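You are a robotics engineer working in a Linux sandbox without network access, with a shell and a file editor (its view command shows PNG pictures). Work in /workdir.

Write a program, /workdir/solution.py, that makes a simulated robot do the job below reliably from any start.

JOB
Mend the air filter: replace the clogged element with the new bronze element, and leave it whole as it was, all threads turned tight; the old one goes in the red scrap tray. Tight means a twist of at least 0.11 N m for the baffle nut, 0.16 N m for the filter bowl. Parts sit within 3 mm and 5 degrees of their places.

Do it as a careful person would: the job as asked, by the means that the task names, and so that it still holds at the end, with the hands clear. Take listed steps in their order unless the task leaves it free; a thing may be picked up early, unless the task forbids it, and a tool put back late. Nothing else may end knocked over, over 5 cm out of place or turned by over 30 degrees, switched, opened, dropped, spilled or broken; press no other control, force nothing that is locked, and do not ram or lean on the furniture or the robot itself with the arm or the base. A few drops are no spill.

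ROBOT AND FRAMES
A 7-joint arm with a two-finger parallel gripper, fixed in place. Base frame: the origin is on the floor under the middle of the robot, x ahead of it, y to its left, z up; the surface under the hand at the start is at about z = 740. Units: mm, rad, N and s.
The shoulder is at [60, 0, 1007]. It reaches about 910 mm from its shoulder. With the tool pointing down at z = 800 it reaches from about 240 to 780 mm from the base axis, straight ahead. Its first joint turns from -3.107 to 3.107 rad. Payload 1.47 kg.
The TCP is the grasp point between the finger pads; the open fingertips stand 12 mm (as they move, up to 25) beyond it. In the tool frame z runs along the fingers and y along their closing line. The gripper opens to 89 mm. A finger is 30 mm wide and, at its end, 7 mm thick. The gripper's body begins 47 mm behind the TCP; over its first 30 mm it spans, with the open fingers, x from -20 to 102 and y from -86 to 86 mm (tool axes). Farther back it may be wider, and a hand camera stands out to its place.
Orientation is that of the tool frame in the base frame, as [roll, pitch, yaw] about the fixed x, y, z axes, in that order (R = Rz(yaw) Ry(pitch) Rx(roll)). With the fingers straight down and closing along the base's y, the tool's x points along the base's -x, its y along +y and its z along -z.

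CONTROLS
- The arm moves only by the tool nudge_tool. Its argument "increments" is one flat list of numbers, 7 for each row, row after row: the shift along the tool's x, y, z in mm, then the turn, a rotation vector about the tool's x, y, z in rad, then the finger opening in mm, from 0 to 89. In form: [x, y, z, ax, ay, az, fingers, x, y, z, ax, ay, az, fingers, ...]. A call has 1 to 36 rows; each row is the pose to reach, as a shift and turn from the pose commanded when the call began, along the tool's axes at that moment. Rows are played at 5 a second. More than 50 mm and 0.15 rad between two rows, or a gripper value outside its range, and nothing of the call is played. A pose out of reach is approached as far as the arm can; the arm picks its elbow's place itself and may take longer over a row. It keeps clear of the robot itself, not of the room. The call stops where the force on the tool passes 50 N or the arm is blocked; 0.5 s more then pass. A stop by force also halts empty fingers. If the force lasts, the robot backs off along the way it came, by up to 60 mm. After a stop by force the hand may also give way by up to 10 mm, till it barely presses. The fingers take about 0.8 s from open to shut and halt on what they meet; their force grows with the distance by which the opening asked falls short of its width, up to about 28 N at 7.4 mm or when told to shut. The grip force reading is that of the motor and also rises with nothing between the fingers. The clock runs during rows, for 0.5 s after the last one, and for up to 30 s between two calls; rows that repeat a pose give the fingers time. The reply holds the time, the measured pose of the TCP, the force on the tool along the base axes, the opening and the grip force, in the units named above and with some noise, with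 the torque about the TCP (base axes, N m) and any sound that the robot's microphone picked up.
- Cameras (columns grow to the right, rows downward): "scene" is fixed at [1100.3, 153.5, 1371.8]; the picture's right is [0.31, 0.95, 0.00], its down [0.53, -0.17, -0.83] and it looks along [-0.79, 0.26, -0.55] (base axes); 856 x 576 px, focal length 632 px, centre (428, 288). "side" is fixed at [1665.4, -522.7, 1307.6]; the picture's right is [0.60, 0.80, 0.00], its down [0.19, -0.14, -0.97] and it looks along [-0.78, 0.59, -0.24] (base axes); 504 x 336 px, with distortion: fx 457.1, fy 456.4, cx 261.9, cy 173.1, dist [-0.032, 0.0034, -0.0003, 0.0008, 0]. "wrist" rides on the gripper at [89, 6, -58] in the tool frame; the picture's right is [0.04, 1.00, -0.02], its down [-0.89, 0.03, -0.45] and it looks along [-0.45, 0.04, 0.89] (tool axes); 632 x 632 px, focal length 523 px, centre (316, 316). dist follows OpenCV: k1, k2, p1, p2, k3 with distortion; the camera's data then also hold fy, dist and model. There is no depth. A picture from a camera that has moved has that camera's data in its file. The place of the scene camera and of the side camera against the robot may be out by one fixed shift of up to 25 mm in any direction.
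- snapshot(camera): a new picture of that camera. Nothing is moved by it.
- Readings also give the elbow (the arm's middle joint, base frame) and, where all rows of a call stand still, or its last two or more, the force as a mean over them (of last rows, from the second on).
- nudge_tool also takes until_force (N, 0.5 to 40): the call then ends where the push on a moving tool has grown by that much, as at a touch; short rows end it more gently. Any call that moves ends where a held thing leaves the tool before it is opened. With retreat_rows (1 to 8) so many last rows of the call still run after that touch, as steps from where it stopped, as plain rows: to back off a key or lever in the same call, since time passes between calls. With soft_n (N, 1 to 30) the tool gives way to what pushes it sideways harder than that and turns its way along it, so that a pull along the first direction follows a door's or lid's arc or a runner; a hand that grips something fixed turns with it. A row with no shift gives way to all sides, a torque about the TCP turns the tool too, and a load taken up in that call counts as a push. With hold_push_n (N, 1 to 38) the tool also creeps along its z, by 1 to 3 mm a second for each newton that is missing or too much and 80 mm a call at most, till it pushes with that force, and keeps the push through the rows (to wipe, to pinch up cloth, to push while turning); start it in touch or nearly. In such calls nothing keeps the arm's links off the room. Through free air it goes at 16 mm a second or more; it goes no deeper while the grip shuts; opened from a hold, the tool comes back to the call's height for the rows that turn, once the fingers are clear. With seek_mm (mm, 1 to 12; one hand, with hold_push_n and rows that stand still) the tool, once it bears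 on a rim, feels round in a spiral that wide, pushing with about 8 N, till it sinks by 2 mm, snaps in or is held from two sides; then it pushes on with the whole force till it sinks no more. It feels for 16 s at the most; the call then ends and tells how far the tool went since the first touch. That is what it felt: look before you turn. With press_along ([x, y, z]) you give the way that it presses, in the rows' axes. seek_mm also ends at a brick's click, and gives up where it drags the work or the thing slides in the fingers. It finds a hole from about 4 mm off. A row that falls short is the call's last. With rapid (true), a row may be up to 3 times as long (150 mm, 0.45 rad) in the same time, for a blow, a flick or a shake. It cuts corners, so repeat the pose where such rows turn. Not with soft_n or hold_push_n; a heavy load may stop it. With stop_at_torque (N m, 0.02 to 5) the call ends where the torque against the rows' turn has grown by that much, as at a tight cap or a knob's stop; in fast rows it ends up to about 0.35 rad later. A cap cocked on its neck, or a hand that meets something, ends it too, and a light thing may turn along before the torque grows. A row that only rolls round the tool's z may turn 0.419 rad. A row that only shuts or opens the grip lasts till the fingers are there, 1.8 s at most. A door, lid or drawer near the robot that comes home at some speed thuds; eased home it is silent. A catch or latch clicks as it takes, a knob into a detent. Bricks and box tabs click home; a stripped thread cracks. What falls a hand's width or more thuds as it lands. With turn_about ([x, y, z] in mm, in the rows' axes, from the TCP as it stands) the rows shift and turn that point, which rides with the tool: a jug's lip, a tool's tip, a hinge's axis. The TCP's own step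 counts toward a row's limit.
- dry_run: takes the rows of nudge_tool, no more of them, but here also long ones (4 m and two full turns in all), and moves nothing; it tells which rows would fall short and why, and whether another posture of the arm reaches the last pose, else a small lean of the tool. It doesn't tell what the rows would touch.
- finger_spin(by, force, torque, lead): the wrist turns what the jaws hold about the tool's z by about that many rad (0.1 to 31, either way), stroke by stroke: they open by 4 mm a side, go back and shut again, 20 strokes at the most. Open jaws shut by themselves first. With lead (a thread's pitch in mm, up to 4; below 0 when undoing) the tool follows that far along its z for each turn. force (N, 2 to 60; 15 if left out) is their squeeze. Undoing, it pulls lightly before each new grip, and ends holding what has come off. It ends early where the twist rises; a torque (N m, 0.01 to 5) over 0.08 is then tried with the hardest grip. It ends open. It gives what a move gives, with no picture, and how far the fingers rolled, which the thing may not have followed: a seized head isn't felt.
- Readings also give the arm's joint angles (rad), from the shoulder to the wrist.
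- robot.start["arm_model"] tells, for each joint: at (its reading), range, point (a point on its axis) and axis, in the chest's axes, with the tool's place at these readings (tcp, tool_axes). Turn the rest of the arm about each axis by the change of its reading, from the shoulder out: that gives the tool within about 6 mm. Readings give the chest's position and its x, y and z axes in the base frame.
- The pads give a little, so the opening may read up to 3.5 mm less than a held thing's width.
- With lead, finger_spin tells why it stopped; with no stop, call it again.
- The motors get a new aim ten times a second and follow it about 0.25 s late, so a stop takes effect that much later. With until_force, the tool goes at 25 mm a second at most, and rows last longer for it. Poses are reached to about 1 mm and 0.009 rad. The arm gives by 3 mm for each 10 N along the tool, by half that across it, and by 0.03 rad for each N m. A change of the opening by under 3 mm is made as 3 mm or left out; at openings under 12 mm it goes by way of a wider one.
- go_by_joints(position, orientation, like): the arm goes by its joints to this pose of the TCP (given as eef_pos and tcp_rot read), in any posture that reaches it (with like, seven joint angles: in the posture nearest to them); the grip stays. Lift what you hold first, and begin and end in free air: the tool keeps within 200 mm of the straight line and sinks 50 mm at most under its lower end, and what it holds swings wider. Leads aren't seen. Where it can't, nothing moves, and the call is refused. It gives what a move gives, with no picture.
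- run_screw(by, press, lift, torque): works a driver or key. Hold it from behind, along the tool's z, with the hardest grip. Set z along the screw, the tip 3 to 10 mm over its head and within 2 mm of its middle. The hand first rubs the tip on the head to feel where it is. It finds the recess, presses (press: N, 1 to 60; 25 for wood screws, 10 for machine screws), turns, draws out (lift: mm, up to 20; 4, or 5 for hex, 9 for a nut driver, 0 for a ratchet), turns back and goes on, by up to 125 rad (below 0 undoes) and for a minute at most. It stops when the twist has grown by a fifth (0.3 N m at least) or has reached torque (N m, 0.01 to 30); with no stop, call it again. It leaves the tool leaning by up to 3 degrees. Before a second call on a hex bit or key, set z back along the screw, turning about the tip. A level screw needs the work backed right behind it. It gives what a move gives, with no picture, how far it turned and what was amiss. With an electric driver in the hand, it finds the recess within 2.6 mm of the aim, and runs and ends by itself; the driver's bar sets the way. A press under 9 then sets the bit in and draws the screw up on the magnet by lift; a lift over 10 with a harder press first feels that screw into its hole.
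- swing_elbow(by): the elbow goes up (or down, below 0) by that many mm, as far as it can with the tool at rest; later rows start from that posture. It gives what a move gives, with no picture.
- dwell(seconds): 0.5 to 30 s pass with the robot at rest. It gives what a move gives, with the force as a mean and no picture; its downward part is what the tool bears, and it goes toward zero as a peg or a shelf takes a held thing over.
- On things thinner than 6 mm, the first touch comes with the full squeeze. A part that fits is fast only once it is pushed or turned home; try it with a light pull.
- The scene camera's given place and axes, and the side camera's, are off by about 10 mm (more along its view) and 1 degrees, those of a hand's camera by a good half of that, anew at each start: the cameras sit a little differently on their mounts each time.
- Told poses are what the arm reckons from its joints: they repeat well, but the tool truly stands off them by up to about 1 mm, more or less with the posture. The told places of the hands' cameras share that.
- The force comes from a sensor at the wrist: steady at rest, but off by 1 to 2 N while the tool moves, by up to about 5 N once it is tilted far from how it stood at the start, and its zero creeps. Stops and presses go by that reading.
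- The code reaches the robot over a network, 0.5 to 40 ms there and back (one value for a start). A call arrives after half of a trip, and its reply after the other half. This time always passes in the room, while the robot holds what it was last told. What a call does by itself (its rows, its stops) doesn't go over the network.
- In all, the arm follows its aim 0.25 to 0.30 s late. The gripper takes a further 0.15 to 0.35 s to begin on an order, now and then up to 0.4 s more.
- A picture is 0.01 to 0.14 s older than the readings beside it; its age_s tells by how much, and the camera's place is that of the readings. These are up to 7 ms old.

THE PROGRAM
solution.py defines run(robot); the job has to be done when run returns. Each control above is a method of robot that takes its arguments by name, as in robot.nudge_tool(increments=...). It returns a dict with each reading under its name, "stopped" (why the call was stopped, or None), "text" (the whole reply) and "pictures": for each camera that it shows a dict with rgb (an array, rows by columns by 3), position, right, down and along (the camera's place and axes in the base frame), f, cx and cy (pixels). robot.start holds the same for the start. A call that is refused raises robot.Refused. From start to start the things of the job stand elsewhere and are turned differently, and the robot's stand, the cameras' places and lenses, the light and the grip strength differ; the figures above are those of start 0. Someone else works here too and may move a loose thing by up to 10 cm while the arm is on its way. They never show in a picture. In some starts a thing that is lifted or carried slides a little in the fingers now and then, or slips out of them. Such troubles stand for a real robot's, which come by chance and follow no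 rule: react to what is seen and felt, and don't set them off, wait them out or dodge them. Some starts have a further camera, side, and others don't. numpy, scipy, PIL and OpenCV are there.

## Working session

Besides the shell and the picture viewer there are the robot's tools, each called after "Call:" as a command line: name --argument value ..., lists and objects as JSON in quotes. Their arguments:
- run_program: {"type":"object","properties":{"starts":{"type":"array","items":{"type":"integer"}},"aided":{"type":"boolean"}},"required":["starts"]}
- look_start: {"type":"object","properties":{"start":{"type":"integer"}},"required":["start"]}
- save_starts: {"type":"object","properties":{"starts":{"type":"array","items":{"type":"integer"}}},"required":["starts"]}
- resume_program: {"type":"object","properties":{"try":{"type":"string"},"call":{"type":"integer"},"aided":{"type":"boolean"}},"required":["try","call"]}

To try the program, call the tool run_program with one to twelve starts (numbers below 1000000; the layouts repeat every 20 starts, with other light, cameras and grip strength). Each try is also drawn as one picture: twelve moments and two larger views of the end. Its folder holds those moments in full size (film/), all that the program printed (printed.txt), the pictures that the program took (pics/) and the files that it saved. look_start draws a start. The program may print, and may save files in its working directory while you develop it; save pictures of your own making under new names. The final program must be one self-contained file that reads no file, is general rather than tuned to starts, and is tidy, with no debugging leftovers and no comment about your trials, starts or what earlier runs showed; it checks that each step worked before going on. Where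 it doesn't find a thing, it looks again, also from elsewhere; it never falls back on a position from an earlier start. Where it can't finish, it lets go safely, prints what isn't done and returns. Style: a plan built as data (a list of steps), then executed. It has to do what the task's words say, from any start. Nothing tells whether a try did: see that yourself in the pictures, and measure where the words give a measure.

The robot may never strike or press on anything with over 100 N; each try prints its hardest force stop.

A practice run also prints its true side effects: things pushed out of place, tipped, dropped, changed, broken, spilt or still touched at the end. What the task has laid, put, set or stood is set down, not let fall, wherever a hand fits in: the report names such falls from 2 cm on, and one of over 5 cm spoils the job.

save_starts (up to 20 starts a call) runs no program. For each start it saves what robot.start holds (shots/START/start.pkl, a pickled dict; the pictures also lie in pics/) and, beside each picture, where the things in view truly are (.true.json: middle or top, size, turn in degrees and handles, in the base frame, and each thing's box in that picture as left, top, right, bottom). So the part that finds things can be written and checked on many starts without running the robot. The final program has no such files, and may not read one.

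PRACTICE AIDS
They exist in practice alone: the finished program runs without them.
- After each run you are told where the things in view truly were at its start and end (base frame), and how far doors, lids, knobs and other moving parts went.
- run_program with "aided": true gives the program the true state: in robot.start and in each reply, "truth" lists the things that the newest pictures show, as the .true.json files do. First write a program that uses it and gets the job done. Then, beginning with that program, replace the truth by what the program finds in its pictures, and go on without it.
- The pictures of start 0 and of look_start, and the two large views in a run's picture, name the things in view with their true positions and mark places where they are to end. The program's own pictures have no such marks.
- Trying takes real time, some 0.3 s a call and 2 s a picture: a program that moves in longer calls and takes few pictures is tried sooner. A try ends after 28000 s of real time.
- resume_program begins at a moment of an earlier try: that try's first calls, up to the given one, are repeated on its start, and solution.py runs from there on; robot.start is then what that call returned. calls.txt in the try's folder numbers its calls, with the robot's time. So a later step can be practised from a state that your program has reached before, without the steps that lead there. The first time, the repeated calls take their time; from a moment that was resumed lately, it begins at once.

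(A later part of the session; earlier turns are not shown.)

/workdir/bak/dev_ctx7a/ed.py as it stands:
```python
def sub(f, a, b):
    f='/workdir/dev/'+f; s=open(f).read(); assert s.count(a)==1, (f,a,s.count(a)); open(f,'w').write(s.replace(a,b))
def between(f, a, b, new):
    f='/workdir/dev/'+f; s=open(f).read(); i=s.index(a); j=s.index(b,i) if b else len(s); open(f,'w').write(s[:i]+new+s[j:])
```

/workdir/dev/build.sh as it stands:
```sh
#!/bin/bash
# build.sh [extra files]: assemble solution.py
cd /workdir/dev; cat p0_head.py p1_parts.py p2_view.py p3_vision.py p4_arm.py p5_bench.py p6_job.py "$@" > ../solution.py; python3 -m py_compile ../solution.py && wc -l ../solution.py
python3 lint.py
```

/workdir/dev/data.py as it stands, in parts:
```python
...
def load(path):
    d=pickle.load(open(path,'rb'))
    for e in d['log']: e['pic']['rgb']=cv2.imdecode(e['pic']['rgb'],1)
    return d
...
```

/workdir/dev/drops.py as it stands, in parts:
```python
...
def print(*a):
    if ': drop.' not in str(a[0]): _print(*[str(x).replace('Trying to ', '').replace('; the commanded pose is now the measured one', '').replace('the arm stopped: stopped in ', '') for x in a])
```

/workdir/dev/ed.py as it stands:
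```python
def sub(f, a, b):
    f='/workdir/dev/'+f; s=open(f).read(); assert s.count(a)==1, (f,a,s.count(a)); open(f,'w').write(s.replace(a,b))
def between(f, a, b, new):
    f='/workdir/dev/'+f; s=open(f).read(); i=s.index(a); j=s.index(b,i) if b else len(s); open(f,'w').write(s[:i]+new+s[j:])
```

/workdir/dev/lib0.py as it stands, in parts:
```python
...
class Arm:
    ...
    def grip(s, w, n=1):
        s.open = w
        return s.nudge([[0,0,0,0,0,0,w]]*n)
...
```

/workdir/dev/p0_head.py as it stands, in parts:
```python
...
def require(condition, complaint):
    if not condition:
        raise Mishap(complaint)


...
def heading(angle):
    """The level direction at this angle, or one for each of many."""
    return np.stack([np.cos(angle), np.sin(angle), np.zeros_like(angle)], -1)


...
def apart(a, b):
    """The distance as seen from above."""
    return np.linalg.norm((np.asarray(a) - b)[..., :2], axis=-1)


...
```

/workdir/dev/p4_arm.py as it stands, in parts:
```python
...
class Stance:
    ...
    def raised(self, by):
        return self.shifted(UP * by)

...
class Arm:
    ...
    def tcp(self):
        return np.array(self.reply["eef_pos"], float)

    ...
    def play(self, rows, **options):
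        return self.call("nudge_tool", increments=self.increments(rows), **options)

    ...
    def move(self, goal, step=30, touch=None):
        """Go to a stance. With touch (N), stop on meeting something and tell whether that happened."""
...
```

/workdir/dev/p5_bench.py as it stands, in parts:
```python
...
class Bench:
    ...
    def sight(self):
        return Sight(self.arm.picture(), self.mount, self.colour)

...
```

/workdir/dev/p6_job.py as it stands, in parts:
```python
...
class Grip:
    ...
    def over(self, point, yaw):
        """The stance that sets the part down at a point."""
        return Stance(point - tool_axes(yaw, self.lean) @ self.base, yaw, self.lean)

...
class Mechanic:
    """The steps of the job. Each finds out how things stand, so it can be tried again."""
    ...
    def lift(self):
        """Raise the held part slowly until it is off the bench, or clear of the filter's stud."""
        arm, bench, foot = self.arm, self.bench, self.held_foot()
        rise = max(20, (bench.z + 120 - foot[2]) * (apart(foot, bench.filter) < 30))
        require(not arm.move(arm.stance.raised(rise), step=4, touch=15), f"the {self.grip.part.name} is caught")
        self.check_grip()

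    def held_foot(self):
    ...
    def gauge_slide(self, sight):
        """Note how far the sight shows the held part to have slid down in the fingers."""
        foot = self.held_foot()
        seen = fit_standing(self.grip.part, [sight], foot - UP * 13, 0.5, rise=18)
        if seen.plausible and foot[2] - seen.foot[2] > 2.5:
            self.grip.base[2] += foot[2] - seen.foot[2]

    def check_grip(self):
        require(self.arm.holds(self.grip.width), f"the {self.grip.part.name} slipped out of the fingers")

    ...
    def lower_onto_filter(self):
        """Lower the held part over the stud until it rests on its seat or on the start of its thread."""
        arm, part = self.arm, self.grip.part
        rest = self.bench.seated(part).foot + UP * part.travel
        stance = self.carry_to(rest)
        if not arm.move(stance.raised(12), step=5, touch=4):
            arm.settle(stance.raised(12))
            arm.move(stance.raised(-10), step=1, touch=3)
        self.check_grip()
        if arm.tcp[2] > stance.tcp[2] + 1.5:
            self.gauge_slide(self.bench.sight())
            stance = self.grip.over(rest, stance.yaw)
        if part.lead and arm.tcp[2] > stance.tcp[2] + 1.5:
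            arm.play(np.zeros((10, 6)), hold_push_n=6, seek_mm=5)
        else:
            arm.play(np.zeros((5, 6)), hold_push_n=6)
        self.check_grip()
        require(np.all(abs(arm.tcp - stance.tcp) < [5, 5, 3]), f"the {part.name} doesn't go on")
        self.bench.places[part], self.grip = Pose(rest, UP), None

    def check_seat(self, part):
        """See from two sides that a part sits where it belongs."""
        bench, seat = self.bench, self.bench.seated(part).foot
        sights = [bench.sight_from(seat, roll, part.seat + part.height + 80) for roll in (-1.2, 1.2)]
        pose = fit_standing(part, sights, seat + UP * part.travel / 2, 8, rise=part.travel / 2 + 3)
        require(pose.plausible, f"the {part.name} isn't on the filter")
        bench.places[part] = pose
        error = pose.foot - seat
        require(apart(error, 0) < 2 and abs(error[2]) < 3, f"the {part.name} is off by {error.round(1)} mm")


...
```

```bash
cd /workdir; python3 - <<'E'
import glob,re
import numpy as np
R={29:[],34:[],51:[]}
for f in sorted(glob.glob('runs/03[568]_*/trace.txt')+glob.glob('runs/041_*/trace.txt')):
    L=open(f).read().split('\n'); last=None
    for i,l in enumerate(L):
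        if l.startswith('   in hand'): last=[float(x) for x in re.search(r'\[(.*?)\]',l).group(1).split()]
        if "lower_onto_filter {'hold_push_n'" in l:
            m=re.search(r'\} \[(.*?)\] w (\S+)',l); z=float(m.group(1).split()[2]); w=float(m.group(2))
            k=min(R,key=lambda k:abs(k-w)); exp={29:89,34:133.5,51:119.2}[k]
            F=eval(re.search(r'mean force: (\[.*?\])',L[i+1]).group(1))
            R[k].append((z-exp,last[2],np.hypot(F[0],F[1]),f[5:17]))
for k,v in R.items():
    print(k,len(v)); print('  dz',np.sort([round(x[0],1) for x in v])); print('  dz-slide',np.sort([round(x[0]-x[1],1) for x in v])); print('  side',np.sort([round(x[2],1) for x in v])[-12:])
E
```

```text
29 48
  dz [-1.7 -1.4 -1.1 -1.  -0.7 -0.6 -0.6 -0.5 -0.5 -0.5 -0.4 -0.4 -0.4 -0.3
 -0.3 -0.3 -0.3 -0.2 -0.2 -0.1 -0.1 -0.1  0.   0.   0.   0.   0.   0.1
  0.1  0.1  0.1  0.1  0.2  0.2  0.3  0.4  0.4  0.4  0.4  0.4  0.7  0.7
  0.8  0.9  1.1  4.2 18.5 20.9]
  dz-slide [-1.2 -1.1 -1.1 -1.  -0.9 -0.9 -0.8 -0.8 -0.8 -0.8 -0.7 -0.7 -0.5 -0.3
 -0.3 -0.2 -0.2 -0.2 -0.2 -0.2 -0.2 -0.2 -0.1 -0.1 -0.1 -0.1 -0.1 -0.1
  0.  -0.   0.1  0.1  0.1  0.2  0.2  0.2  0.2  0.2  0.3  0.3  0.3  0.4
  0.4  0.5  0.5  0.7  2.9 20.6]
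  side [2.1 2.1 2.1 2.1 2.1 2.3 2.5 2.9 3.  3.  3.3 4. ]
34 45
  dz [-0.4 -0.3 -0.2 -0.1 -0.1 -0.1  0.   0.   0.   0.1  0.2  0.2  0.2  0.3
  0.3  0.3  0.4  0.4  0.4  0.4  0.4  0.4  0.5  0.5  0.5  0.5  0.5  0.5
  0.5  0.5  0.6  0.6  0.7  0.7  0.7  0.7  0.7  0.8  0.8  0.8  0.8  0.9
  1.2  1.4  1.5]
  dz-slide [-1.5 -0.6 -0.5 -0.4 -0.4 -0.3 -0.3 -0.2 -0.1 -0.1 -0.1 -0.1 -0.1 -0.1
  0.  -0.  -0.   0.   0.   0.1  0.1  0.1  0.1  0.1  0.2  0.2  0.2  0.2
  0.3  0.3  0.3  0.4  0.4  0.4  0.5  0.6  0.6  0.6  0.7  0.8  0.9  1.
  1.2  1.3  1.6]
  side [3.1 3.1 3.2 3.4 3.4 3.5 3.6 3.6 3.7 3.7 3.8 4.8]
51 45
  dz [-0.7 -0.5 -0.4 -0.2 -0.2 -0.1  0.   0.   0.   0.   0.1  0.1  0.1  0.2
  0.2  0.2  0.2  0.2  0.3  0.3  0.3  0.4  0.4  0.4  0.4  0.4  0.5  0.5
  0.5  0.5  0.5  0.6  0.6  0.6  0.6  0.7  0.7  0.7  0.8  0.8  0.8  1.2
  4.1  4.5  5.2]
  dz-slide [-0.9 -0.8 -0.7 -0.7 -0.6 -0.6 -0.5 -0.5 -0.5 -0.4 -0.4 -0.3 -0.3 -0.2
 -0.2 -0.2 -0.2 -0.   0.1  0.1  0.1  0.1  0.2  0.3  0.3  0.3  0.3  0.3
  0.3  0.4  0.4  0.4  0.4  0.5  0.6  0.6  0.6  0.7  0.7  0.7  0.8  0.9
  1.   1.   2.9]
  side [3.2 3.3 3.4 3.4 3.5 3.7 3.8 3.9 4.  4.3 4.6 5.2]
```

```bash
cd /workdir; python3 - <<'E'
import glob,re,pickle
import numpy as np
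R={}
for f in sorted(glob.glob('runs/03[568]_*/trace.txt')+glob.glob('runs/041_*/trace.txt')):
    d=pickle.load(open(f.replace('trace.txt','log.pkl'),'rb'))
    if d['F'] is None: continue
    for l in open(f):
        if l.startswith("   fit ['check_seat'"):
            m=re.search(r"\] (\w+ \w+) 2 \[(.*?)\]",l); n=m.group(1); p=np.array([float(x) for x in m.group(2).split()])
            seat={'filter bowl':48.5,'baffle nut':100,'bronze element':58}[n]
            R.setdefault(n,[]).append((np.hypot(*(p[:2]-d['F'])),p[2]-d['T']-seat))
for k,v in R.items():
    v=np.array(v); print(k,len(v),'xy',np.sort(v[:,0].round(1))[-10:],'z',np.sort(v[:,1].round(1))[[0,1,2,len(v)//2,-3,-2,-1]])
E
```

```text
bronze element 46 xy [0.8 0.8 0.8 0.9 0.9 0.9 0.9 0.9 1.  1.1] z [-1.5 -1.3 -1.1 -0.4  0.4  0.5  0.8]
baffle nut 45 xy [0.4 0.4 0.4 0.4 0.5 0.5 0.5 0.5 0.6 0.7] z [-1.9 -1.5 -1.5 -0.8  0.   0.1  0.1]
filter bowl 44 xy [0.3 0.3 0.4 0.4 0.4 0.4 0.4 0.4 0.4 0.5] z [-1.3 -0.9 -0.8 -0.1  0.5  0.5  0.6]
```

```bash
cd /workdir/dev; python3 - <<'E'
from ed import *
between('p6_job.py','''        self.check_grip()
        if arm.tcp[2] > stance.tcp[2] + 1.5:''','''        require(np.all(abs(arm.tcp - stance.tcp)''','''        arm.play(np.zeros((5, 6)), hold_push_n=6)
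        self.check_grip()
        if arm.tcp[2] > stance.tcp[2] + 2:
            self.gauge_slide(self.bench.sight())
            stance = self.grip.over(rest, stance.yaw)
        if arm.tcp[2] > stance.tcp[2] + 2:  # it stands on a rim
            arm.play(np.zeros((10, 6)), hold_push_n=6, seek_mm=5)
            self.check_grip()
''')
sub('p6_job.py','''            arm.move(stance.raised(-10), step=1, touch=3)
        arm.play(''','''            arm.move(stance.raised(-10), step=1, touch=3)
        self.check_grip()
        arm.play(''')
sub('p6_job.py','''hold_push_n=6)
        self.check_grip()
        if arm.tcp[2] > stance.tcp[2] + 2:
''','''hold_push_n=6)
        if arm.tcp[2] > stance.tcp[2] + 2:
''')
sub('p6_job.py','''seek_mm=5)
            self.check_grip()
''','''seek_mm=5)
        self.check_grip()
''')
sub('p6_job.py','foot[2] - seen.foot[2] > 2.5','foot[2] - seen.foot[2] > 2')
sub('p6_job.py','apart(error, 0) < 2 and','apart(error, 0) < 2.5 and')
E
sed -n '/def lower_onto_filter/,/def check_seat/p' p6_job.py
cat > off.py <<'E'


_low = Mechanic.lower_onto_filter
def _olow(self):
    b = self.bench; f = b.filter.copy(); a = self.arm.reply['time'] * 7.3
    b.filter = f + 2.7 * heading(a)
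    try: _low(self)
    finally: b.filter = f
Mechanic.lower_onto_filter = _olow
E
./build.sh debug.py off.py
```

```text
    def lower_onto_filter(self):
        """Lower the held part over the stud until it rests on its seat or on the start of its thread."""
        arm, part = self.arm, self.grip.part
        rest = self.bench.seated(part).foot + UP * part.travel
        stance = self.carry_to(rest)
        if not arm.move(stance.raised(12), step=5, touch=4):
            arm.settle(stance.raised(12))
            arm.move(stance.raised(-10), step=1, touch=3)
        self.check_grip()
        arm.play(np.zeros((5, 6)), hold_push_n=6)
        if arm.tcp[2] > stance.tcp[2] + 2:
            self.gauge_slide(self.bench.sight())
            stance = self.grip.over(rest, stance.yaw)
        if arm.tcp[2] > stance.tcp[2] + 2:  # it stands on a rim
            arm.play(np.zeros((10, 6)), hold_push_n=6, seek_mm=5)
        self.check_grip()
        require(np.all(abs(arm.tcp - stance.tcp) < [5, 5, 3]), f"the {part.name} doesn't go on")
        self.bench.places[part], self.grip = Pose(rest, UP), None

    def check_seat(self, part):
1381 ../solution.py
```

Call:
run_program --starts '[320,321,322,324,325,326]' --aided true

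```text
start 320: the program ran to its end; ended at 876 s after 321 calls; force stops 0; side effects: none; picture: runs/042_start320/film.png
truly, at the start (base frame, mm): bronze element middle [691.0, 326.0, 761.0], turned -160.0 degrees; baffle nut middle [323.0, 412.0, 848.0], turned -100.0 degrees; filter bowl middle [323.0, 412.0, 843.0], turned -110.0 degrees; clogged element middle [323.0, 412.0, 819.0], turned -11.0 degrees; red scrap tray top [520.0, 391.0, 744.0], turned 157.0 degrees; scrap tray middle [520.0, 391.0, 755.0], turned 157.0 degrees
truly, at the end (base frame, mm): bronze element middle [323.0, 412.0, 819.0], turned -104.0 degrees; baffle nut middle [323.0, 412.0, 847.0], turned -101.0 degrees; filter bowl middle [323.0, 412.0, 841.0], turned 161.0 degrees; clogged element middle [520.0, 390.0, 765.0], turned -17.0 degrees; red scrap tray top [520.0, 391.0, 744.0], turned 157.0 degrees; scrap tray middle [520.0, 391.0, 755.0], turned 157.0 degrees; filter leaflet middle [491.0, 687.0, 873.0], turned 1.0 degrees
Trying to unscrew the baffle nut and lay it aside: the arm stopped: stopped in row 16: the held thing left the tool; the commanded pose is now the measured one.
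MOVED bronze element [691. 326. 761.] [643. 298. 761.] tilt 0 t 444.7 tcp [690.4 326.5 840.6]
Trying to seat the bronze element: the bronze element isn't where it was.
The filter is mended.
filter err [-0.5  0.4] z err 0.3 time 876.4 pics 48

start 321: the program ran to its end; ended at 880 s after 298 calls; force stops 0; side effects: none; picture: runs/042_start321/film.png
truly, at the start (base frame, mm): bronze element middle [260.0, 496.0, 766.0], turned 6.0 degrees; baffle nut middle [108.0, 443.0, 855.0], turned -107.0 degrees; filter bowl middle [108.0, 443.0, 847.0], turned -3.0 degrees; clogged element middle [108.0, 443.0, 824.0], turned -3.0 degrees; red scrap tray top [313.0, 372.0, 749.0], turned -91.0 degrees; scrap tray middle [313.0, 372.0, 760.0], turned -91.0 degrees
truly, at the end (base frame, mm): bronze element middle [109.0, 443.0, 824.0], turned 11.0 degrees; baffle nut middle [108.0, 443.0, 852.0], turned 49.0 degrees; filter bowl middle [108.0, 443.0, 847.0], turned 88.0 degrees; clogged element middle [313.0, 372.0, 770.0], turned -43.0 degrees; red scrap tray top [313.0, 372.0, 749.0], turned -91.0 degrees; scrap tray middle [313.0, 372.0, 760.0], turned -91.0 degrees; filter leaflet middle [344.0, 734.0, 878.0], turned -14.0 degrees
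The filter is mended.
filter err [0.2 0.1] z err 0.4 time 879.6 pics 43

start 322: the program ran to its end; ended at 910 s after 314 calls; force stops 0; side effects: none; picture: runs/042_start322/film.png
truly, at the start (base frame, mm): bronze element middle [550.0, 323.0, 760.0], turned -51.0 degrees; baffle nut middle [252.0, 475.0, 846.0], turned -10.0 degrees; filter bowl middle [252.0, 475.0, 841.0], turned 75.0 degrees; clogged element middle [252.0, 475.0, 818.0], turned -10.0 degrees; red scrap tray top [420.0, 438.0, 743.0], turned -135.0 degrees
truly, at the end (base frame, mm): bronze element middle [252.0, 476.0, 818.0], turned -80.0 degrees; baffle nut middle [252.0, 475.0, 846.0], turned 64.0 degrees; filter bowl middle [252.0, 475.0, 841.0], turned -17.0 degrees; clogged element middle [419.0, 437.0, 764.0], turned -27.0 degrees; red scrap tray top [420.0, 438.0, 743.0], turned -135.0 degrees; scrap tray middle [420.0, 438.0, 754.0], turned -135.0 degrees; filter leaflet middle [329.0, 756.0, 872.0], turned -22.0 degrees
MOVED bronze element [550. 323. 760.] [526. 252. 760.] tilt 0 t 487.7 tcp [549.7 324.3 840.1]
Trying to seat the bronze element: the bronze element isn't where it was.
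The filter is mended.
filter err [-0.6  0.8] z err 0.7 time 909.9 pics 50

start 324: the program ran to its end; ended at 885 s after 301 calls; force stops 0; side effects: none; picture: runs/042_start324/film.png
truly, at the start (base frame, mm): bronze element middle [532.0, 439.0, 769.0], turned -64.0 degrees; baffle nut middle [145.0, 515.0, 856.0], turned -174.0 degrees; filter bowl middle [145.0, 515.0, 849.0], turned 52.0 degrees; clogged element middle [145.0, 515.0, 827.0], turned 8.0 degrees; red scrap tray top [356.0, 612.0, 752.0], turned -142.0 degrees; scrap tray middle [356.0, 612.0, 763.0], turned -142.0 degrees; filter leaflet middle [162.0, 842.0, 881.0], turned 9.0 degrees
truly, at the end (base frame, mm): bronze element middle [145.0, 516.0, 827.0], turned 26.0 degrees; baffle nut middle [145.0, 515.0, 855.0], turned -91.0 degrees; filter bowl middle [145.0, 515.0, 849.0], turned -45.0 degrees; clogged element middle [358.0, 612.0, 773.0], turned 14.0 degrees; red scrap tray top [356.0, 612.0, 752.0], turned -142.0 degrees; scrap tray middle [356.0, 612.0, 763.0], turned -142.0 degrees; filter leaflet middle [162.0, 842.0, 881.0], turned 9.0 degrees
   in hand baffle nut [ 1.1  0.2 -4.5] tilt 0 t 366.9
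The filter is mended.
filter err [0.3 0.4] z err 0.1 time 885.0 pics 47

start 325: the program ran to its end; ended at 1094 s after 430 calls; force stops 0; side effects: none; picture: runs/042_start325/film.png
truly, at the start (base frame, mm): bronze element middle [408.0, -256.0, 751.0], turned -7.0 degrees; baffle nut middle [461.0, -35.0, 837.0], turned -76.0 degrees; filter bowl middle [461.0, -35.0, 831.0], turned -76.0 degrees; clogged element middle [461.0, -35.0, 809.0], turned -76.0 degrees; red scrap tray top [591.0, -314.0, 734.0], turned 119.0 degrees
truly, at the end (base frame, mm): bronze element middle [462.0, -35.0, 809.0], turned 112.0 degrees; baffle nut middle [461.0, -35.0, 837.0], turned 50.0 degrees; filter bowl middle [461.0, -35.0, 831.0], turned -175.0 degrees; clogged element middle [590.0, -313.0, 755.0], turned -79.0 degrees; red scrap tray top [591.0, -314.0, 734.0], turned 119.0 degrees; scrap tray middle [591.0, -314.0, 745.0], turned 119.0 degrees; yellow hose plug middle [751.0, -605.0, 738.0], turned 22.0 degrees; blue hose plug middle [681.0, -655.0, 738.0], turned 40.0 degrees; filter leaflet middle [761.0, 21.0, 863.0], turned -67.0 degrees; green hose plug middle [818.0, -656.0, 738.0], turned 57.0 degrees
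Trying to seat the bronze element: the bronze element doesn't go on.
Trying to seat the bronze element: the arm stopped: stopped in row 5: the held thing left the tool; the commanded pose is now the measured one.
MOVED baffle nut [ 554. -173.  737.] [ 601. -205.  737.] tilt 0 t 691.6 tcp [ 553.  -173.6  756.8]
Trying to screw the baffle nut on tight: the baffle nut has moved.
Trying to screw the baffle nut on tight: the arm stopped: stopped in row 7: the held thing left the tool; the commanded pose is now the measured one.
The filter is mended.
filter err [ 0.4 -0.9] z err 0.4 time 1093.7 pics 66

start 326: the program ran to its end; ended at 882 s after 302 calls; force stops 0; side effects: none; picture: runs/042_start326/film.png
truly, at the start (base frame, mm): bronze element middle [314.0, 486.0, 768.0], turned -156.0 degrees; baffle nut middle [212.0, 471.0, 854.0], turned -7.0 degrees; filter bowl middle [212.0, 471.0, 849.0], turned 87.0 degrees; clogged element middle [212.0, 471.0, 826.0], turned -7.0 degrees; red scrap tray top [484.0, 438.0, 751.0], turned 53.0 degrees; scrap tray middle [484.0, 438.0, 762.0], turned 53.0 degrees
truly, at the end (base frame, mm): bronze element middle [212.0, 471.0, 826.0], turned -44.0 degrees; baffle nut middle [212.0, 471.0, 854.0], turned 66.0 degrees; filter bowl middle [212.0, 471.0, 848.0], turned -6.0 degrees; clogged element middle [484.0, 437.0, 772.0], turned -22.0 degrees; red scrap tray top [484.0, 438.0, 751.0], turned 53.0 degrees; scrap tray middle [484.0, 438.0, 762.0], turned 53.0 degrees; filter leaflet middle [254.0, 721.0, 880.0], turned 5.0 degrees; blue hose plug middle [858.0, 485.0, 755.0], turned 94.0 degrees; yellow hose plug middle [883.0, 567.0, 755.0], turned 100.0 degrees
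The filter is mended.
filter err [-0.   0.3] z err 0.7 time 881.8 pics 43
```

```bash
cd /workdir; for s in 320 321 322 324 325 326; do echo == $s; grep -A1 "lower_onto_filter {'hold" runs/042_start$s/trace.txt | grep -v "^--" | sed 's/nudge_tool mount>lower_onto_filter//; s/j \[.*\] ln\S*//; s/; the comm.*//; s/| stopped.*//' | cut -c1-170; done
```

```text
== 320
502.9 nudge_tool mount>_olow>lower_onto_filter {'hold_push_n': 6} [321.6 411.4  89.4] w 29.6 21.4 F [1.1, 1.7, 4.0] Tz -0.0   
      mean force: [1.27, 1.85, 2.39]
551.7 nudge_tool mount>_olow>lower_onto_filter {'hold_push_n': 6} [325.  411.7 137.8] w 35.2 21.6 F [-0.9, -2.7, 6.9] Tz 0.0   
      mean force: [-0.77, -2.45, 5.86]
559.9 nudge_tool mount>_olow>lower_onto_filter {'hold_push_n': 6, 'seek_mm': 5} [323.3 413.3 134.1] w 35.2 21.4 F [0.8, -0.4, 0.8] Tz 0.0   stopped in row 10: it sank and
      mean force: [0.12, -0.63, 5.42] | the tool went since the first touch: [-2.1, 1.4, -3.6] 
781.8 nudge_tool mount>_olow>lower_onto_filter {'hold_push_n': 6} [322.1 411.5 120.4] w 50.4 21.8 F [-2.4, 2.2, 4.6] Tz -0.0   
      mean force: [-2.43, 2.06, 4.58]
== 321
488.1 nudge_tool mount>_olow>lower_onto_filter {'hold_push_n': 6} [109.5 443.2  88.4] w 29.2 28.0 F [-5.1, -1.8, 3.7] Tz -0.0   
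      mean force: [-4.03, -1.46, 2.1]
544.2 nudge_tool mount>_olow>lower_onto_filter {'hold_push_n': 6} [107.5 441.2 137. ] w 34.7 27.9 F [-0.4, -1.4, 4.8] Tz 0.0   
      mean force: [-0.45, -2.6, 5.23]
552.2 nudge_tool mount>_olow>lower_onto_filter {'hold_push_n': 6, 'seek_mm': 5} [108.6 443.1 133.9] w 34.7 28.4 F [0.4, 0.1, -0.3] Tz -0.0   stopped in row 10: it sank an
      mean force: [-0.58, -0.7, 5.02] | the tool went since the first touch: [0.9, 1.8, -3.3] 
780.9 nudge_tool mount>_olow>lower_onto_filter {'hold_push_n': 6} [108.3 443.2 119.4] w 51.9 27.3 F [3.9, -4.0, 5.3] Tz -0.0   
      mean force: [3.43, -2.72, 3.07]
== 322
532.6 nudge_tool mount>_olow>lower_onto_filter {'hold_push_n': 6} [250.1 476.   89.5] w 28.8 28.2 F [1.3, -3.4, 5.5] Tz 0.0   
      mean force: [1.24, -2.13, 2.88]
578.1 nudge_tool mount>_olow>lower_onto_filter {'hold_push_n': 6} [253.7 477.4 137.7] w 35.2 28.1 F [-1.3, -2.4, 5.1] Tz 0.0   
      mean force: [-1.38, -2.48, 5.51]
587.0 nudge_tool mount>_olow>lower_onto_filter {'hold_push_n': 6, 'seek_mm': 5} [251.2 475.6 133.8] w 35.2 27.4 F [-0.3, -1.1, 1.0] Tz 0.0   stopped in row 10: it sank an
      mean force: [-0.13, -1.04, 5.61] | the tool went since the first touch: [-2.6, -1.6, -3.7] 
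812.9 nudge_tool mount>_olow>lower_onto_filter {'hold_push_n': 6} [251.1 475.1 120. ] w 51.8 27.7 F [-2.2, 1.5, 5.1] Tz -0.0   
      mean force: [-2.17, 1.5, 4.89]
== 324
502.5 nudge_tool mount>_olow>lower_onto_filter {'hold_push_n': 6} [144.2 517.4  90.1] w 28.8 24.9 F [-0.3, -3.2, 6.1] Tz -0.0   
      mean force: [0.18, -1.54, 2.59]
553.2 nudge_tool mount>_olow>lower_onto_filter {'hold_push_n': 6} [148.1 516.6 137.1] w 35.2 24.5 F [-1.1, 1.0, 4.2] Tz -0.0   
      mean force: [-0.79, -0.53, 4.91]
561.9 nudge_tool mount>_olow>lower_onto_filter {'hold_push_n': 6, 'seek_mm': 5} [145.  514.8 133.5] w 35.2 24.6 F [0.1, 0.5, 0.7] Tz -0.0   stopped in row 10: it sank and
      mean force: [0.16, 0.05, 5.79] | the tool went since the first touch: [-3.1, -1.6, -3.8] 
778.3 nudge_tool mount>_olow>lower_onto_filter {'hold_push_n': 6} [147.6 518.3 124. ] w 52.5 25.4 F [0.1, -0.6, 5.9] Tz -0.0   
      mean force: [0.01, -0.46, 4.45]
785.5 nudge_tool mount>_olow>lower_onto_filter {'hold_push_n': 6, 'seek_mm': 5} [145.2 515.5 119.7] w 51.8 24.3 F [-0.4, 0.6, 0.4] Tz -0.0   stopped in row 10: it sank an
      mean force: [-1.36, -0.64, 5.08] | the tool went since the first touch: [-2.6, -2.9, -4.2] 
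== 325
516.3 nudge_tool mount>_olow>lower_onto_filter {'hold_push_n': 6} [461.7 -37.   94. ] w 28.3 27.7 F [-1.0, 3.1, 4.7] Tz 0.0   
      mean force: [-0.78, 2.83, 4.05]
523.2 nudge_tool mount>_olow>lower_onto_filter {'hold_push_n': 6, 'seek_mm': 5} [462.  -33.5  89.2] w 28.3 27.6 F [0.0, -0.1, 1.3] Tz 0.0   stopped in row 10: it sank and
      mean force: [-0.14, 1.3, 5.41] | the tool went since the first touch: [0.2, 3.4, -4.7] 
661.3 nudge_tool mount>_olow>lower_onto_filter {'hold_push_n': 6} [462.3 -34.7  89.2] w 29.5 27.8 F [-4.3, 0.0, 4.3] Tz 0.0   
      mean force: [-2.83, -0.37, 2.62]
769.6 nudge_tool mount>_olow>lower_onto_filter {'hold_push_n': 6} [463.3 -33.3 137.9] w 35.2 27.4 F [-1.9, 0.1, 5.9] Tz -0.0   
      mean force: [-0.75, 0.12, 4.91]
778.2 nudge_tool mount>_olow>lower_onto_filter {'hold_push_n': 6, 'seek_mm': 5} [461.8 -35.6 134.6] w 35.2 27.9 F [1.1, 0.3, 1.1] Tz 0.0   stopped in row 10: it sank and 
      mean force: [-0.15, 0.86, 6.42] | the tool went since the first touch: [-1.6, -2.3, -3.4] 
997.0 nudge_tool mount>_olow>lower_onto_filter {'hold_push_n': 6} [462.8 -37.5 121. ] w 50.9 27.6 F [0.3, 3.3, 3.5] Tz -0.0   
      mean force: [-0.12, 3.13, 3.83]
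== 326
510.2 nudge_tool mount>_olow>lower_onto_filter {'hold_push_n': 6} [212.5 470.3  89. ] w 29.5 21.7 F [-0.5, 1.9, 2.7] Tz 0.0   
      mean force: [0.23, 1.73, 1.63]
561.8 nudge_tool mount>_olow>lower_onto_filter {'hold_push_n': 6} [214.7 473.6 137.3] w 35.2 22.0 F [0.2, -1.4, 5.2] Tz 0.0   
      mean force: [0.06, -2.21, 5.19]
570.5 nudge_tool mount>_olow>lower_onto_filter {'hold_push_n': 6, 'seek_mm': 5} [212.1 471.1 134. ] w 35.2 21.7 F [1.7, -0.7, 0.9] Tz 0.0   stopped in row 10: it sank and
      mean force: [0.86, -1.5, 5.77] | the tool went since the first touch: [-2.6, -2.5, -3.5] 
790.6 nudge_tool mount>_olow>lower_onto_filter {'hold_push_n': 6} [213.1 472.6 119.2] w 50.5 21.2 F [-2.3, -5.0, 5.4] Tz -0.0   
      mean force: [-2.2, -4.74, 4.91]
```

```bash
cd /workdir/dev; python3 - <<'E'
from ed import *
sub('p6_job.py','require(np.all(abs(arm.tcp - stance.tcp) < [5, 5, 3]), f','require(abs(arm.tcp[2] - stance.tcp[2]) < 3, f')
E
./build.sh; python3 lint.py 110; cat lint.py; python3 -m pyflakes ../solution.py 2>&1 | head; awk '{print length}' ../solution.py | sort -n | tail -3; awk 'length>100' ../solution.py | wc -l
```

```text
1303 ../solution.py
[(362, 120), (578, 112), (749, 112), (773, 115), (839, 114), (933, 113), (935, 111), (977, 111), (1119, 116), (1133, 112), (1192, 111)]
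import ast,builtins,sys,symtable
src=''.join(open('/workdir/dev/'+f).read() for f in 'p0_head.py p1_parts.py p2_view.py p3_vision.py p4_arm.py p5_bench.py p6_job.py'.split())
tree=ast.parse(src); members={}
for c in tree.body:
    if isinstance(c,ast.ClassDef):
        m=set().union(*[members.get(b.id,set()) for b in c.bases if isinstance(b,ast.Name)])
        for n in c.body:
            if isinstance(n,ast.FunctionDef): m.add(n.name)
            if isinstance(n,ast.AnnAssign): m.add(n.target.id)
        for n in ast.walk(c):
            if isinstance(n,ast.Attribute) and isinstance(n.ctx,ast.Store) and getattr(n.value,'id','')=='self': m.add(n.attr)
        members[c.name]=m
kind=dict(bench='Bench',arm='Arm',grip='Grip',stance='Stance',goal='Stance',now='Stance',pose='Pose',seen='Pose',last='Pose',guess='Pose',part='Part',sight='Sight',view='View',mechanic='Mechanic',Mechanic='Mechanic',step='Step')
used=set()
for c in tree.body:
    for n in ast.walk(c):
        if isinstance(n,ast.Attribute):
            if isinstance(n.ctx,ast.Load): used.add(n.attr)
            o=getattr(n.value,'id',getattr(n.value,'attr',None)); k=c.name if o=='self' else kind.get(o)
            if k and n.attr not in members[k]: print('UNDEFINED',k,n.attr,n.lineno)
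        if isinstance(n,ast.Name) and isinstance(n.ctx,ast.Load): used.add(n.id)
top=symtable.symtable(src,'s','exec'); g={s.get_name() for s in top.get_symbols() if s.is_assigned() or s.is_imported() or s.is_namespace()}
def walk(t):
    for s in t.get_symbols():
        if s.is_global() and s.is_referenced() and s.get_name() not in g and not hasattr(builtins,s.get_name()): print('UNDEFINED name',s.get_name(),t.get_name())
    for ch in t.get_children(): walk(ch)
walk(top)
un=[n for n in g|set().union(*members.values()) if n not in used and n not in('run','__init__')]
if un: print('unused',un)
if len(sys.argv)>1: print([(i+1,len(l)) for i,l in enumerate(src.split('\n')) if len(l)>int(sys.argv[1])])
python3.13: No module named pyflakes
115
116
120
64
```

```bash
cd /workdir; awk 'length>100 {print FILENAME":"FNR": "$0}' dev/p[0-6]_*.py | sed 's#dev/##'
```

```text
p1_parts.py:5:     """A round part. Heights run from its foot, but for seat: its foot over the bench when fitted."""
p3_vision.py:17:         bench = ramp(abs(red), 0.2, 0.12) * ramp(abs(blue), 0.22, 0.14) * ramp(abs(light), 0.55, 0.4)
p3_vision.py:25:             "dark": ramp(light, -0.3, -0.5) * ramp(red, 0.1, 0.2) * ramp(red, 0.75, 0.55) * (1 - brass),
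p3_vision.py:94:         skin = [ring(radius, low + (high - low) * k, 0.85 * flank * spread(7))[0] for k in (0.25, 0.75)]
p3_vision.py:157:     best = optimise(lambda rows: [1, 0.4] @ match(rows), 0, [shift, shift, rise, turn, tip], 2500 if tip else 700)[None]
p3_vision.py:170:     guess = Pose(point + [-part.pieces[0][3] / 2, 0, part.radius], unit(np.array([1, 0, -part.taper])))
p3_vision.py:203:     """Points on the tops of the filter's plate, ports, body and stud, turned as its brass ports show."""
p3_vision.py:205:         x, y = np.meshgrid(*(np.linspace(-half, half, half // 4 + 2) for half in (half_length, half_width)))
p3_vision.py:206:         return origin + Rotation.from_euler("z", angle).apply(np.c_[x.ravel(), y.ravel(), np.full(x.size, z)])
p4_arm.py:110:         return Stance(self.tcp, math.atan2(tool[0, 1], -tool[1, 1]), math.atan2(tool[2, 0], -tool[2, 2]))
p4_arm.py:132:         pieces = math.ceil(max(np.linalg.norm(rows[0][:3]) / 45, np.linalg.norm(rows[0][3:]) / 0.135, 1))
p4_arm.py:161:         return "would fall short" not in self.robot.dry_run(increments=self.increments(self.rows(way + [goal])))
p4_arm.py:169:         """Go to a stance. With touch (N), stop on meeting something and tell whether that happened."""
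p4_arm.py:194:         """Keep the elbow from sagging to one side, where the forearm would meet the stand's mast."""
p4_arm.py:199:         """If the upper arm has rolled over, swing it back, with the empty hand at a free height z."""
p5_bench.py:10:     return cv2.pointPolygonTest(np.float32(outline[:, :2]), (float(point[0]), float(point[1])), True)
p5_bench.py:15:     return np.array([moments["m10"] / moments["m00"], moments["m01"] / moments["m00"], outline[0, 2]])
p5_bench.py:63:                 points += [column(pose.foot + pose.axis * along, radius, radius * math.sin(pose.tilt))
p5_bench.py:68:         """What to mind in holding a part at a point: over the filter, not what the part goes round."""
p5_bench.py:73:         """Go up, upright over whatever is in the way, and down; hand and load reach hang below the TCP."""
p5_bench.py:78:         while z < self.z + 320 and any(stance.at_height(z).clearance(points, OPEN) < 15 for stance in way):
p5_bench.py:97:             stance = Stance(at_height(point, self.z + height) + tool_axes(yaw) @ [ahead, aside, 0], yaw)
p5_bench.py:116:         return 200 < apart(point, SHOULDER) < 860 and (self.filter is None or apart(point, self.filter) < 560)
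p5_bench.py:127:         """How the part would rest on the bench at each blob of its colour, and where; best match first."""
p5_bench.py:128:         found = [(max((fit_as(part, [sight], middle, part.radius) for fit_as in RESTING), key=score_of), middle)
p5_bench.py:142:         """Look at such a point from two sides. Returns how the part stands, lies or else leans there."""
p5_bench.py:152:             return fit_standing(part, sights, self.filter + UP * (part.seat + part.travel / 2), 6, part.travel / 2)
p5_bench.py:162:             corners = np.array([at_height(corner, self.z + TRAY_RIM) for corner in cv2.boxPoints(box)])
p5_bench.py:176:             middles = [m for m in self.blob_middles(part, sight, self.z) if apart(m, self.filter) > 60]
p5_bench.py:182:         for shift, rolls in ((0, (0, 1.6, -1.6)), (-0.55, (0, 1.6, -1.6, -2.5)), (0.3, (-1.6, 0, 2.5))):
p5_bench.py:203:             poses = best_of(self.refit(part, pose, [sight]) for pose in (last, self.seated(part)) if pose)
p5_bench.py:218:             middles = [centroid(sight.on_plane(blob, self.z)) for blob in sight.blobs("red", self.z, 6000, 40000)]
p5_bench.py:234:         """A handy place on the bare bench with room round it; ease tells how well it suits the hand."""
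p5_bench.py:242:             remote = (0.1 * apart(spot, self.filter) + max(abs(apart(spot, SHOULDER) - 480) - 130, 0)
p5_bench.py:278:         require(arm.move(arm.stance.raised(-7), step=0.5, touch=2), "the bench isn't where it seemed")
p5_bench.py:290:             rolls, [305] * 4 + [215] * 3, [0, 40, -10, 30, 20, 0, 20], [40, -40, 40, -40, 0, 25, -25])]
p5_bench.py:294:         samples = [view.rectify(view.rgb, level_grid(self.filter, self.z, 170, 5)) for view in views[:4]]
p5_bench.py:295:         self.colour = np.median(np.concatenate([colours[shown] for colours, shown in samples]), axis=0)
p5_bench.py:304:         bowl = fit_standing(BOWL, sights[4:], at_height(self.filter, self.z + BOWL.seat), 20, rise=4)
p5_bench.py:312:         spots = np.array([at_height(s, self.z) for i, s in enumerate(spots) if (apart(spots[:i], s) > 12).all()])
p5_bench.py:314:         bare = np.max([np.prod(sight.colour_at("bench", patches), axis=0) for sight in sights], axis=0).mean(1)
p6_job.py:23:         """That of its stance, less for a shallow grip and for one that has to be changed on the way."""
p6_job.py:33:         """The merit of a stance for setting the part down, and for taking it up again if it lies."""
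p6_job.py:35:         return min(s.merit(obstacles, self.width + 20) for s in [stance] + [again] * (not self.stands))
p6_job.py:40:         return max(self.ease(self.over(point, yaw), obstacles) for yaw in all_round(point)[2::4]) - 60 * futile
p6_job.py:80:             require(not bench.over_filter(bench.locate(part)), f"the {part.name} is still on the filter")
p6_job.py:93:         """Bring a part from the bench to its place on the filter; screw it tight if it has a thread."""
p6_job.py:132:         """The best way of gripping a part that was just seen; one that is hemmed in is eased out first."""
p6_job.py:150:         sides = heading(pose.bearing + math.pi / 2 * np.array([1, 3] if pose.tilt > 0.9 else [0, 1, 2, 3]))
p6_job.py:151:         way = max(sides, key=lambda side: np.linalg.norm(obstacles - middle - 25 * side, axis=1).min())
p6_job.py:152:         top = middle + UP * (part.radius * math.sin(pose.tilt) + part.height / 2 * abs(pose.axis[2]))
p6_job.py:154:                    for yaw in math.atan2(way[1], way[0]) + np.array([0, math.pi]) for lean in (0, 0.3, -0.3)]
p6_job.py:155:         stance, arm.opening = arm.choose(stances, lambda s: s.merit(obstacles, 0) - 40 * abs(s.lean)), 0
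p6_job.py:182:             require(seen.score > 0.6 * part.crisp and apart(seen.foot, pose.foot) < 3, f"the {part.name} has moved")
p6_job.py:196:         require(not arm.move(arm.stance.raised(rise), step=4, touch=15), f"the {self.grip.part.name} is caught")
p6_job.py:210:         require(self.arm.holds(self.grip.width), f"the {self.grip.part.name} slipped out of the fingers")
p6_job.py:213:         """Give a part up to two turns on (way 1) or off (-1). Returns why that stopped, and the mm gained."""
p6_job.py:214:         stop = self.arm.call("finger_spin", by=12.5 * way, force=28, lead=way * part.lead, **options)
p6_job.py:255:         bench.travel(grip.over(at_height(point, bench.z + 138), yaw), hang=math.hypot(*grip.base, part.radius))
p6_job.py:267:         """Set the held part down at the point that choose gives, once a look shows that it still does."""
p6_job.py:290:         """Lower the held part over the stud until it rests on its seat or on the start of its thread."""
p6_job.py:311:         sights = [bench.sight_from(seat, roll, part.seat + part.height + 80) for roll in (-1.2, 1.2)]
p6_job.py:316:         require(apart(error, 0) < 2.5 and abs(error[2]) < 3, f"the {part.name} is off by {error.round(1)} mm")
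p6_job.py:337: RECOVERY = 3 * [Step("free the hand", Mechanic.withdraw)] + [Step("unload the hand", Mechanic.unload)]
```

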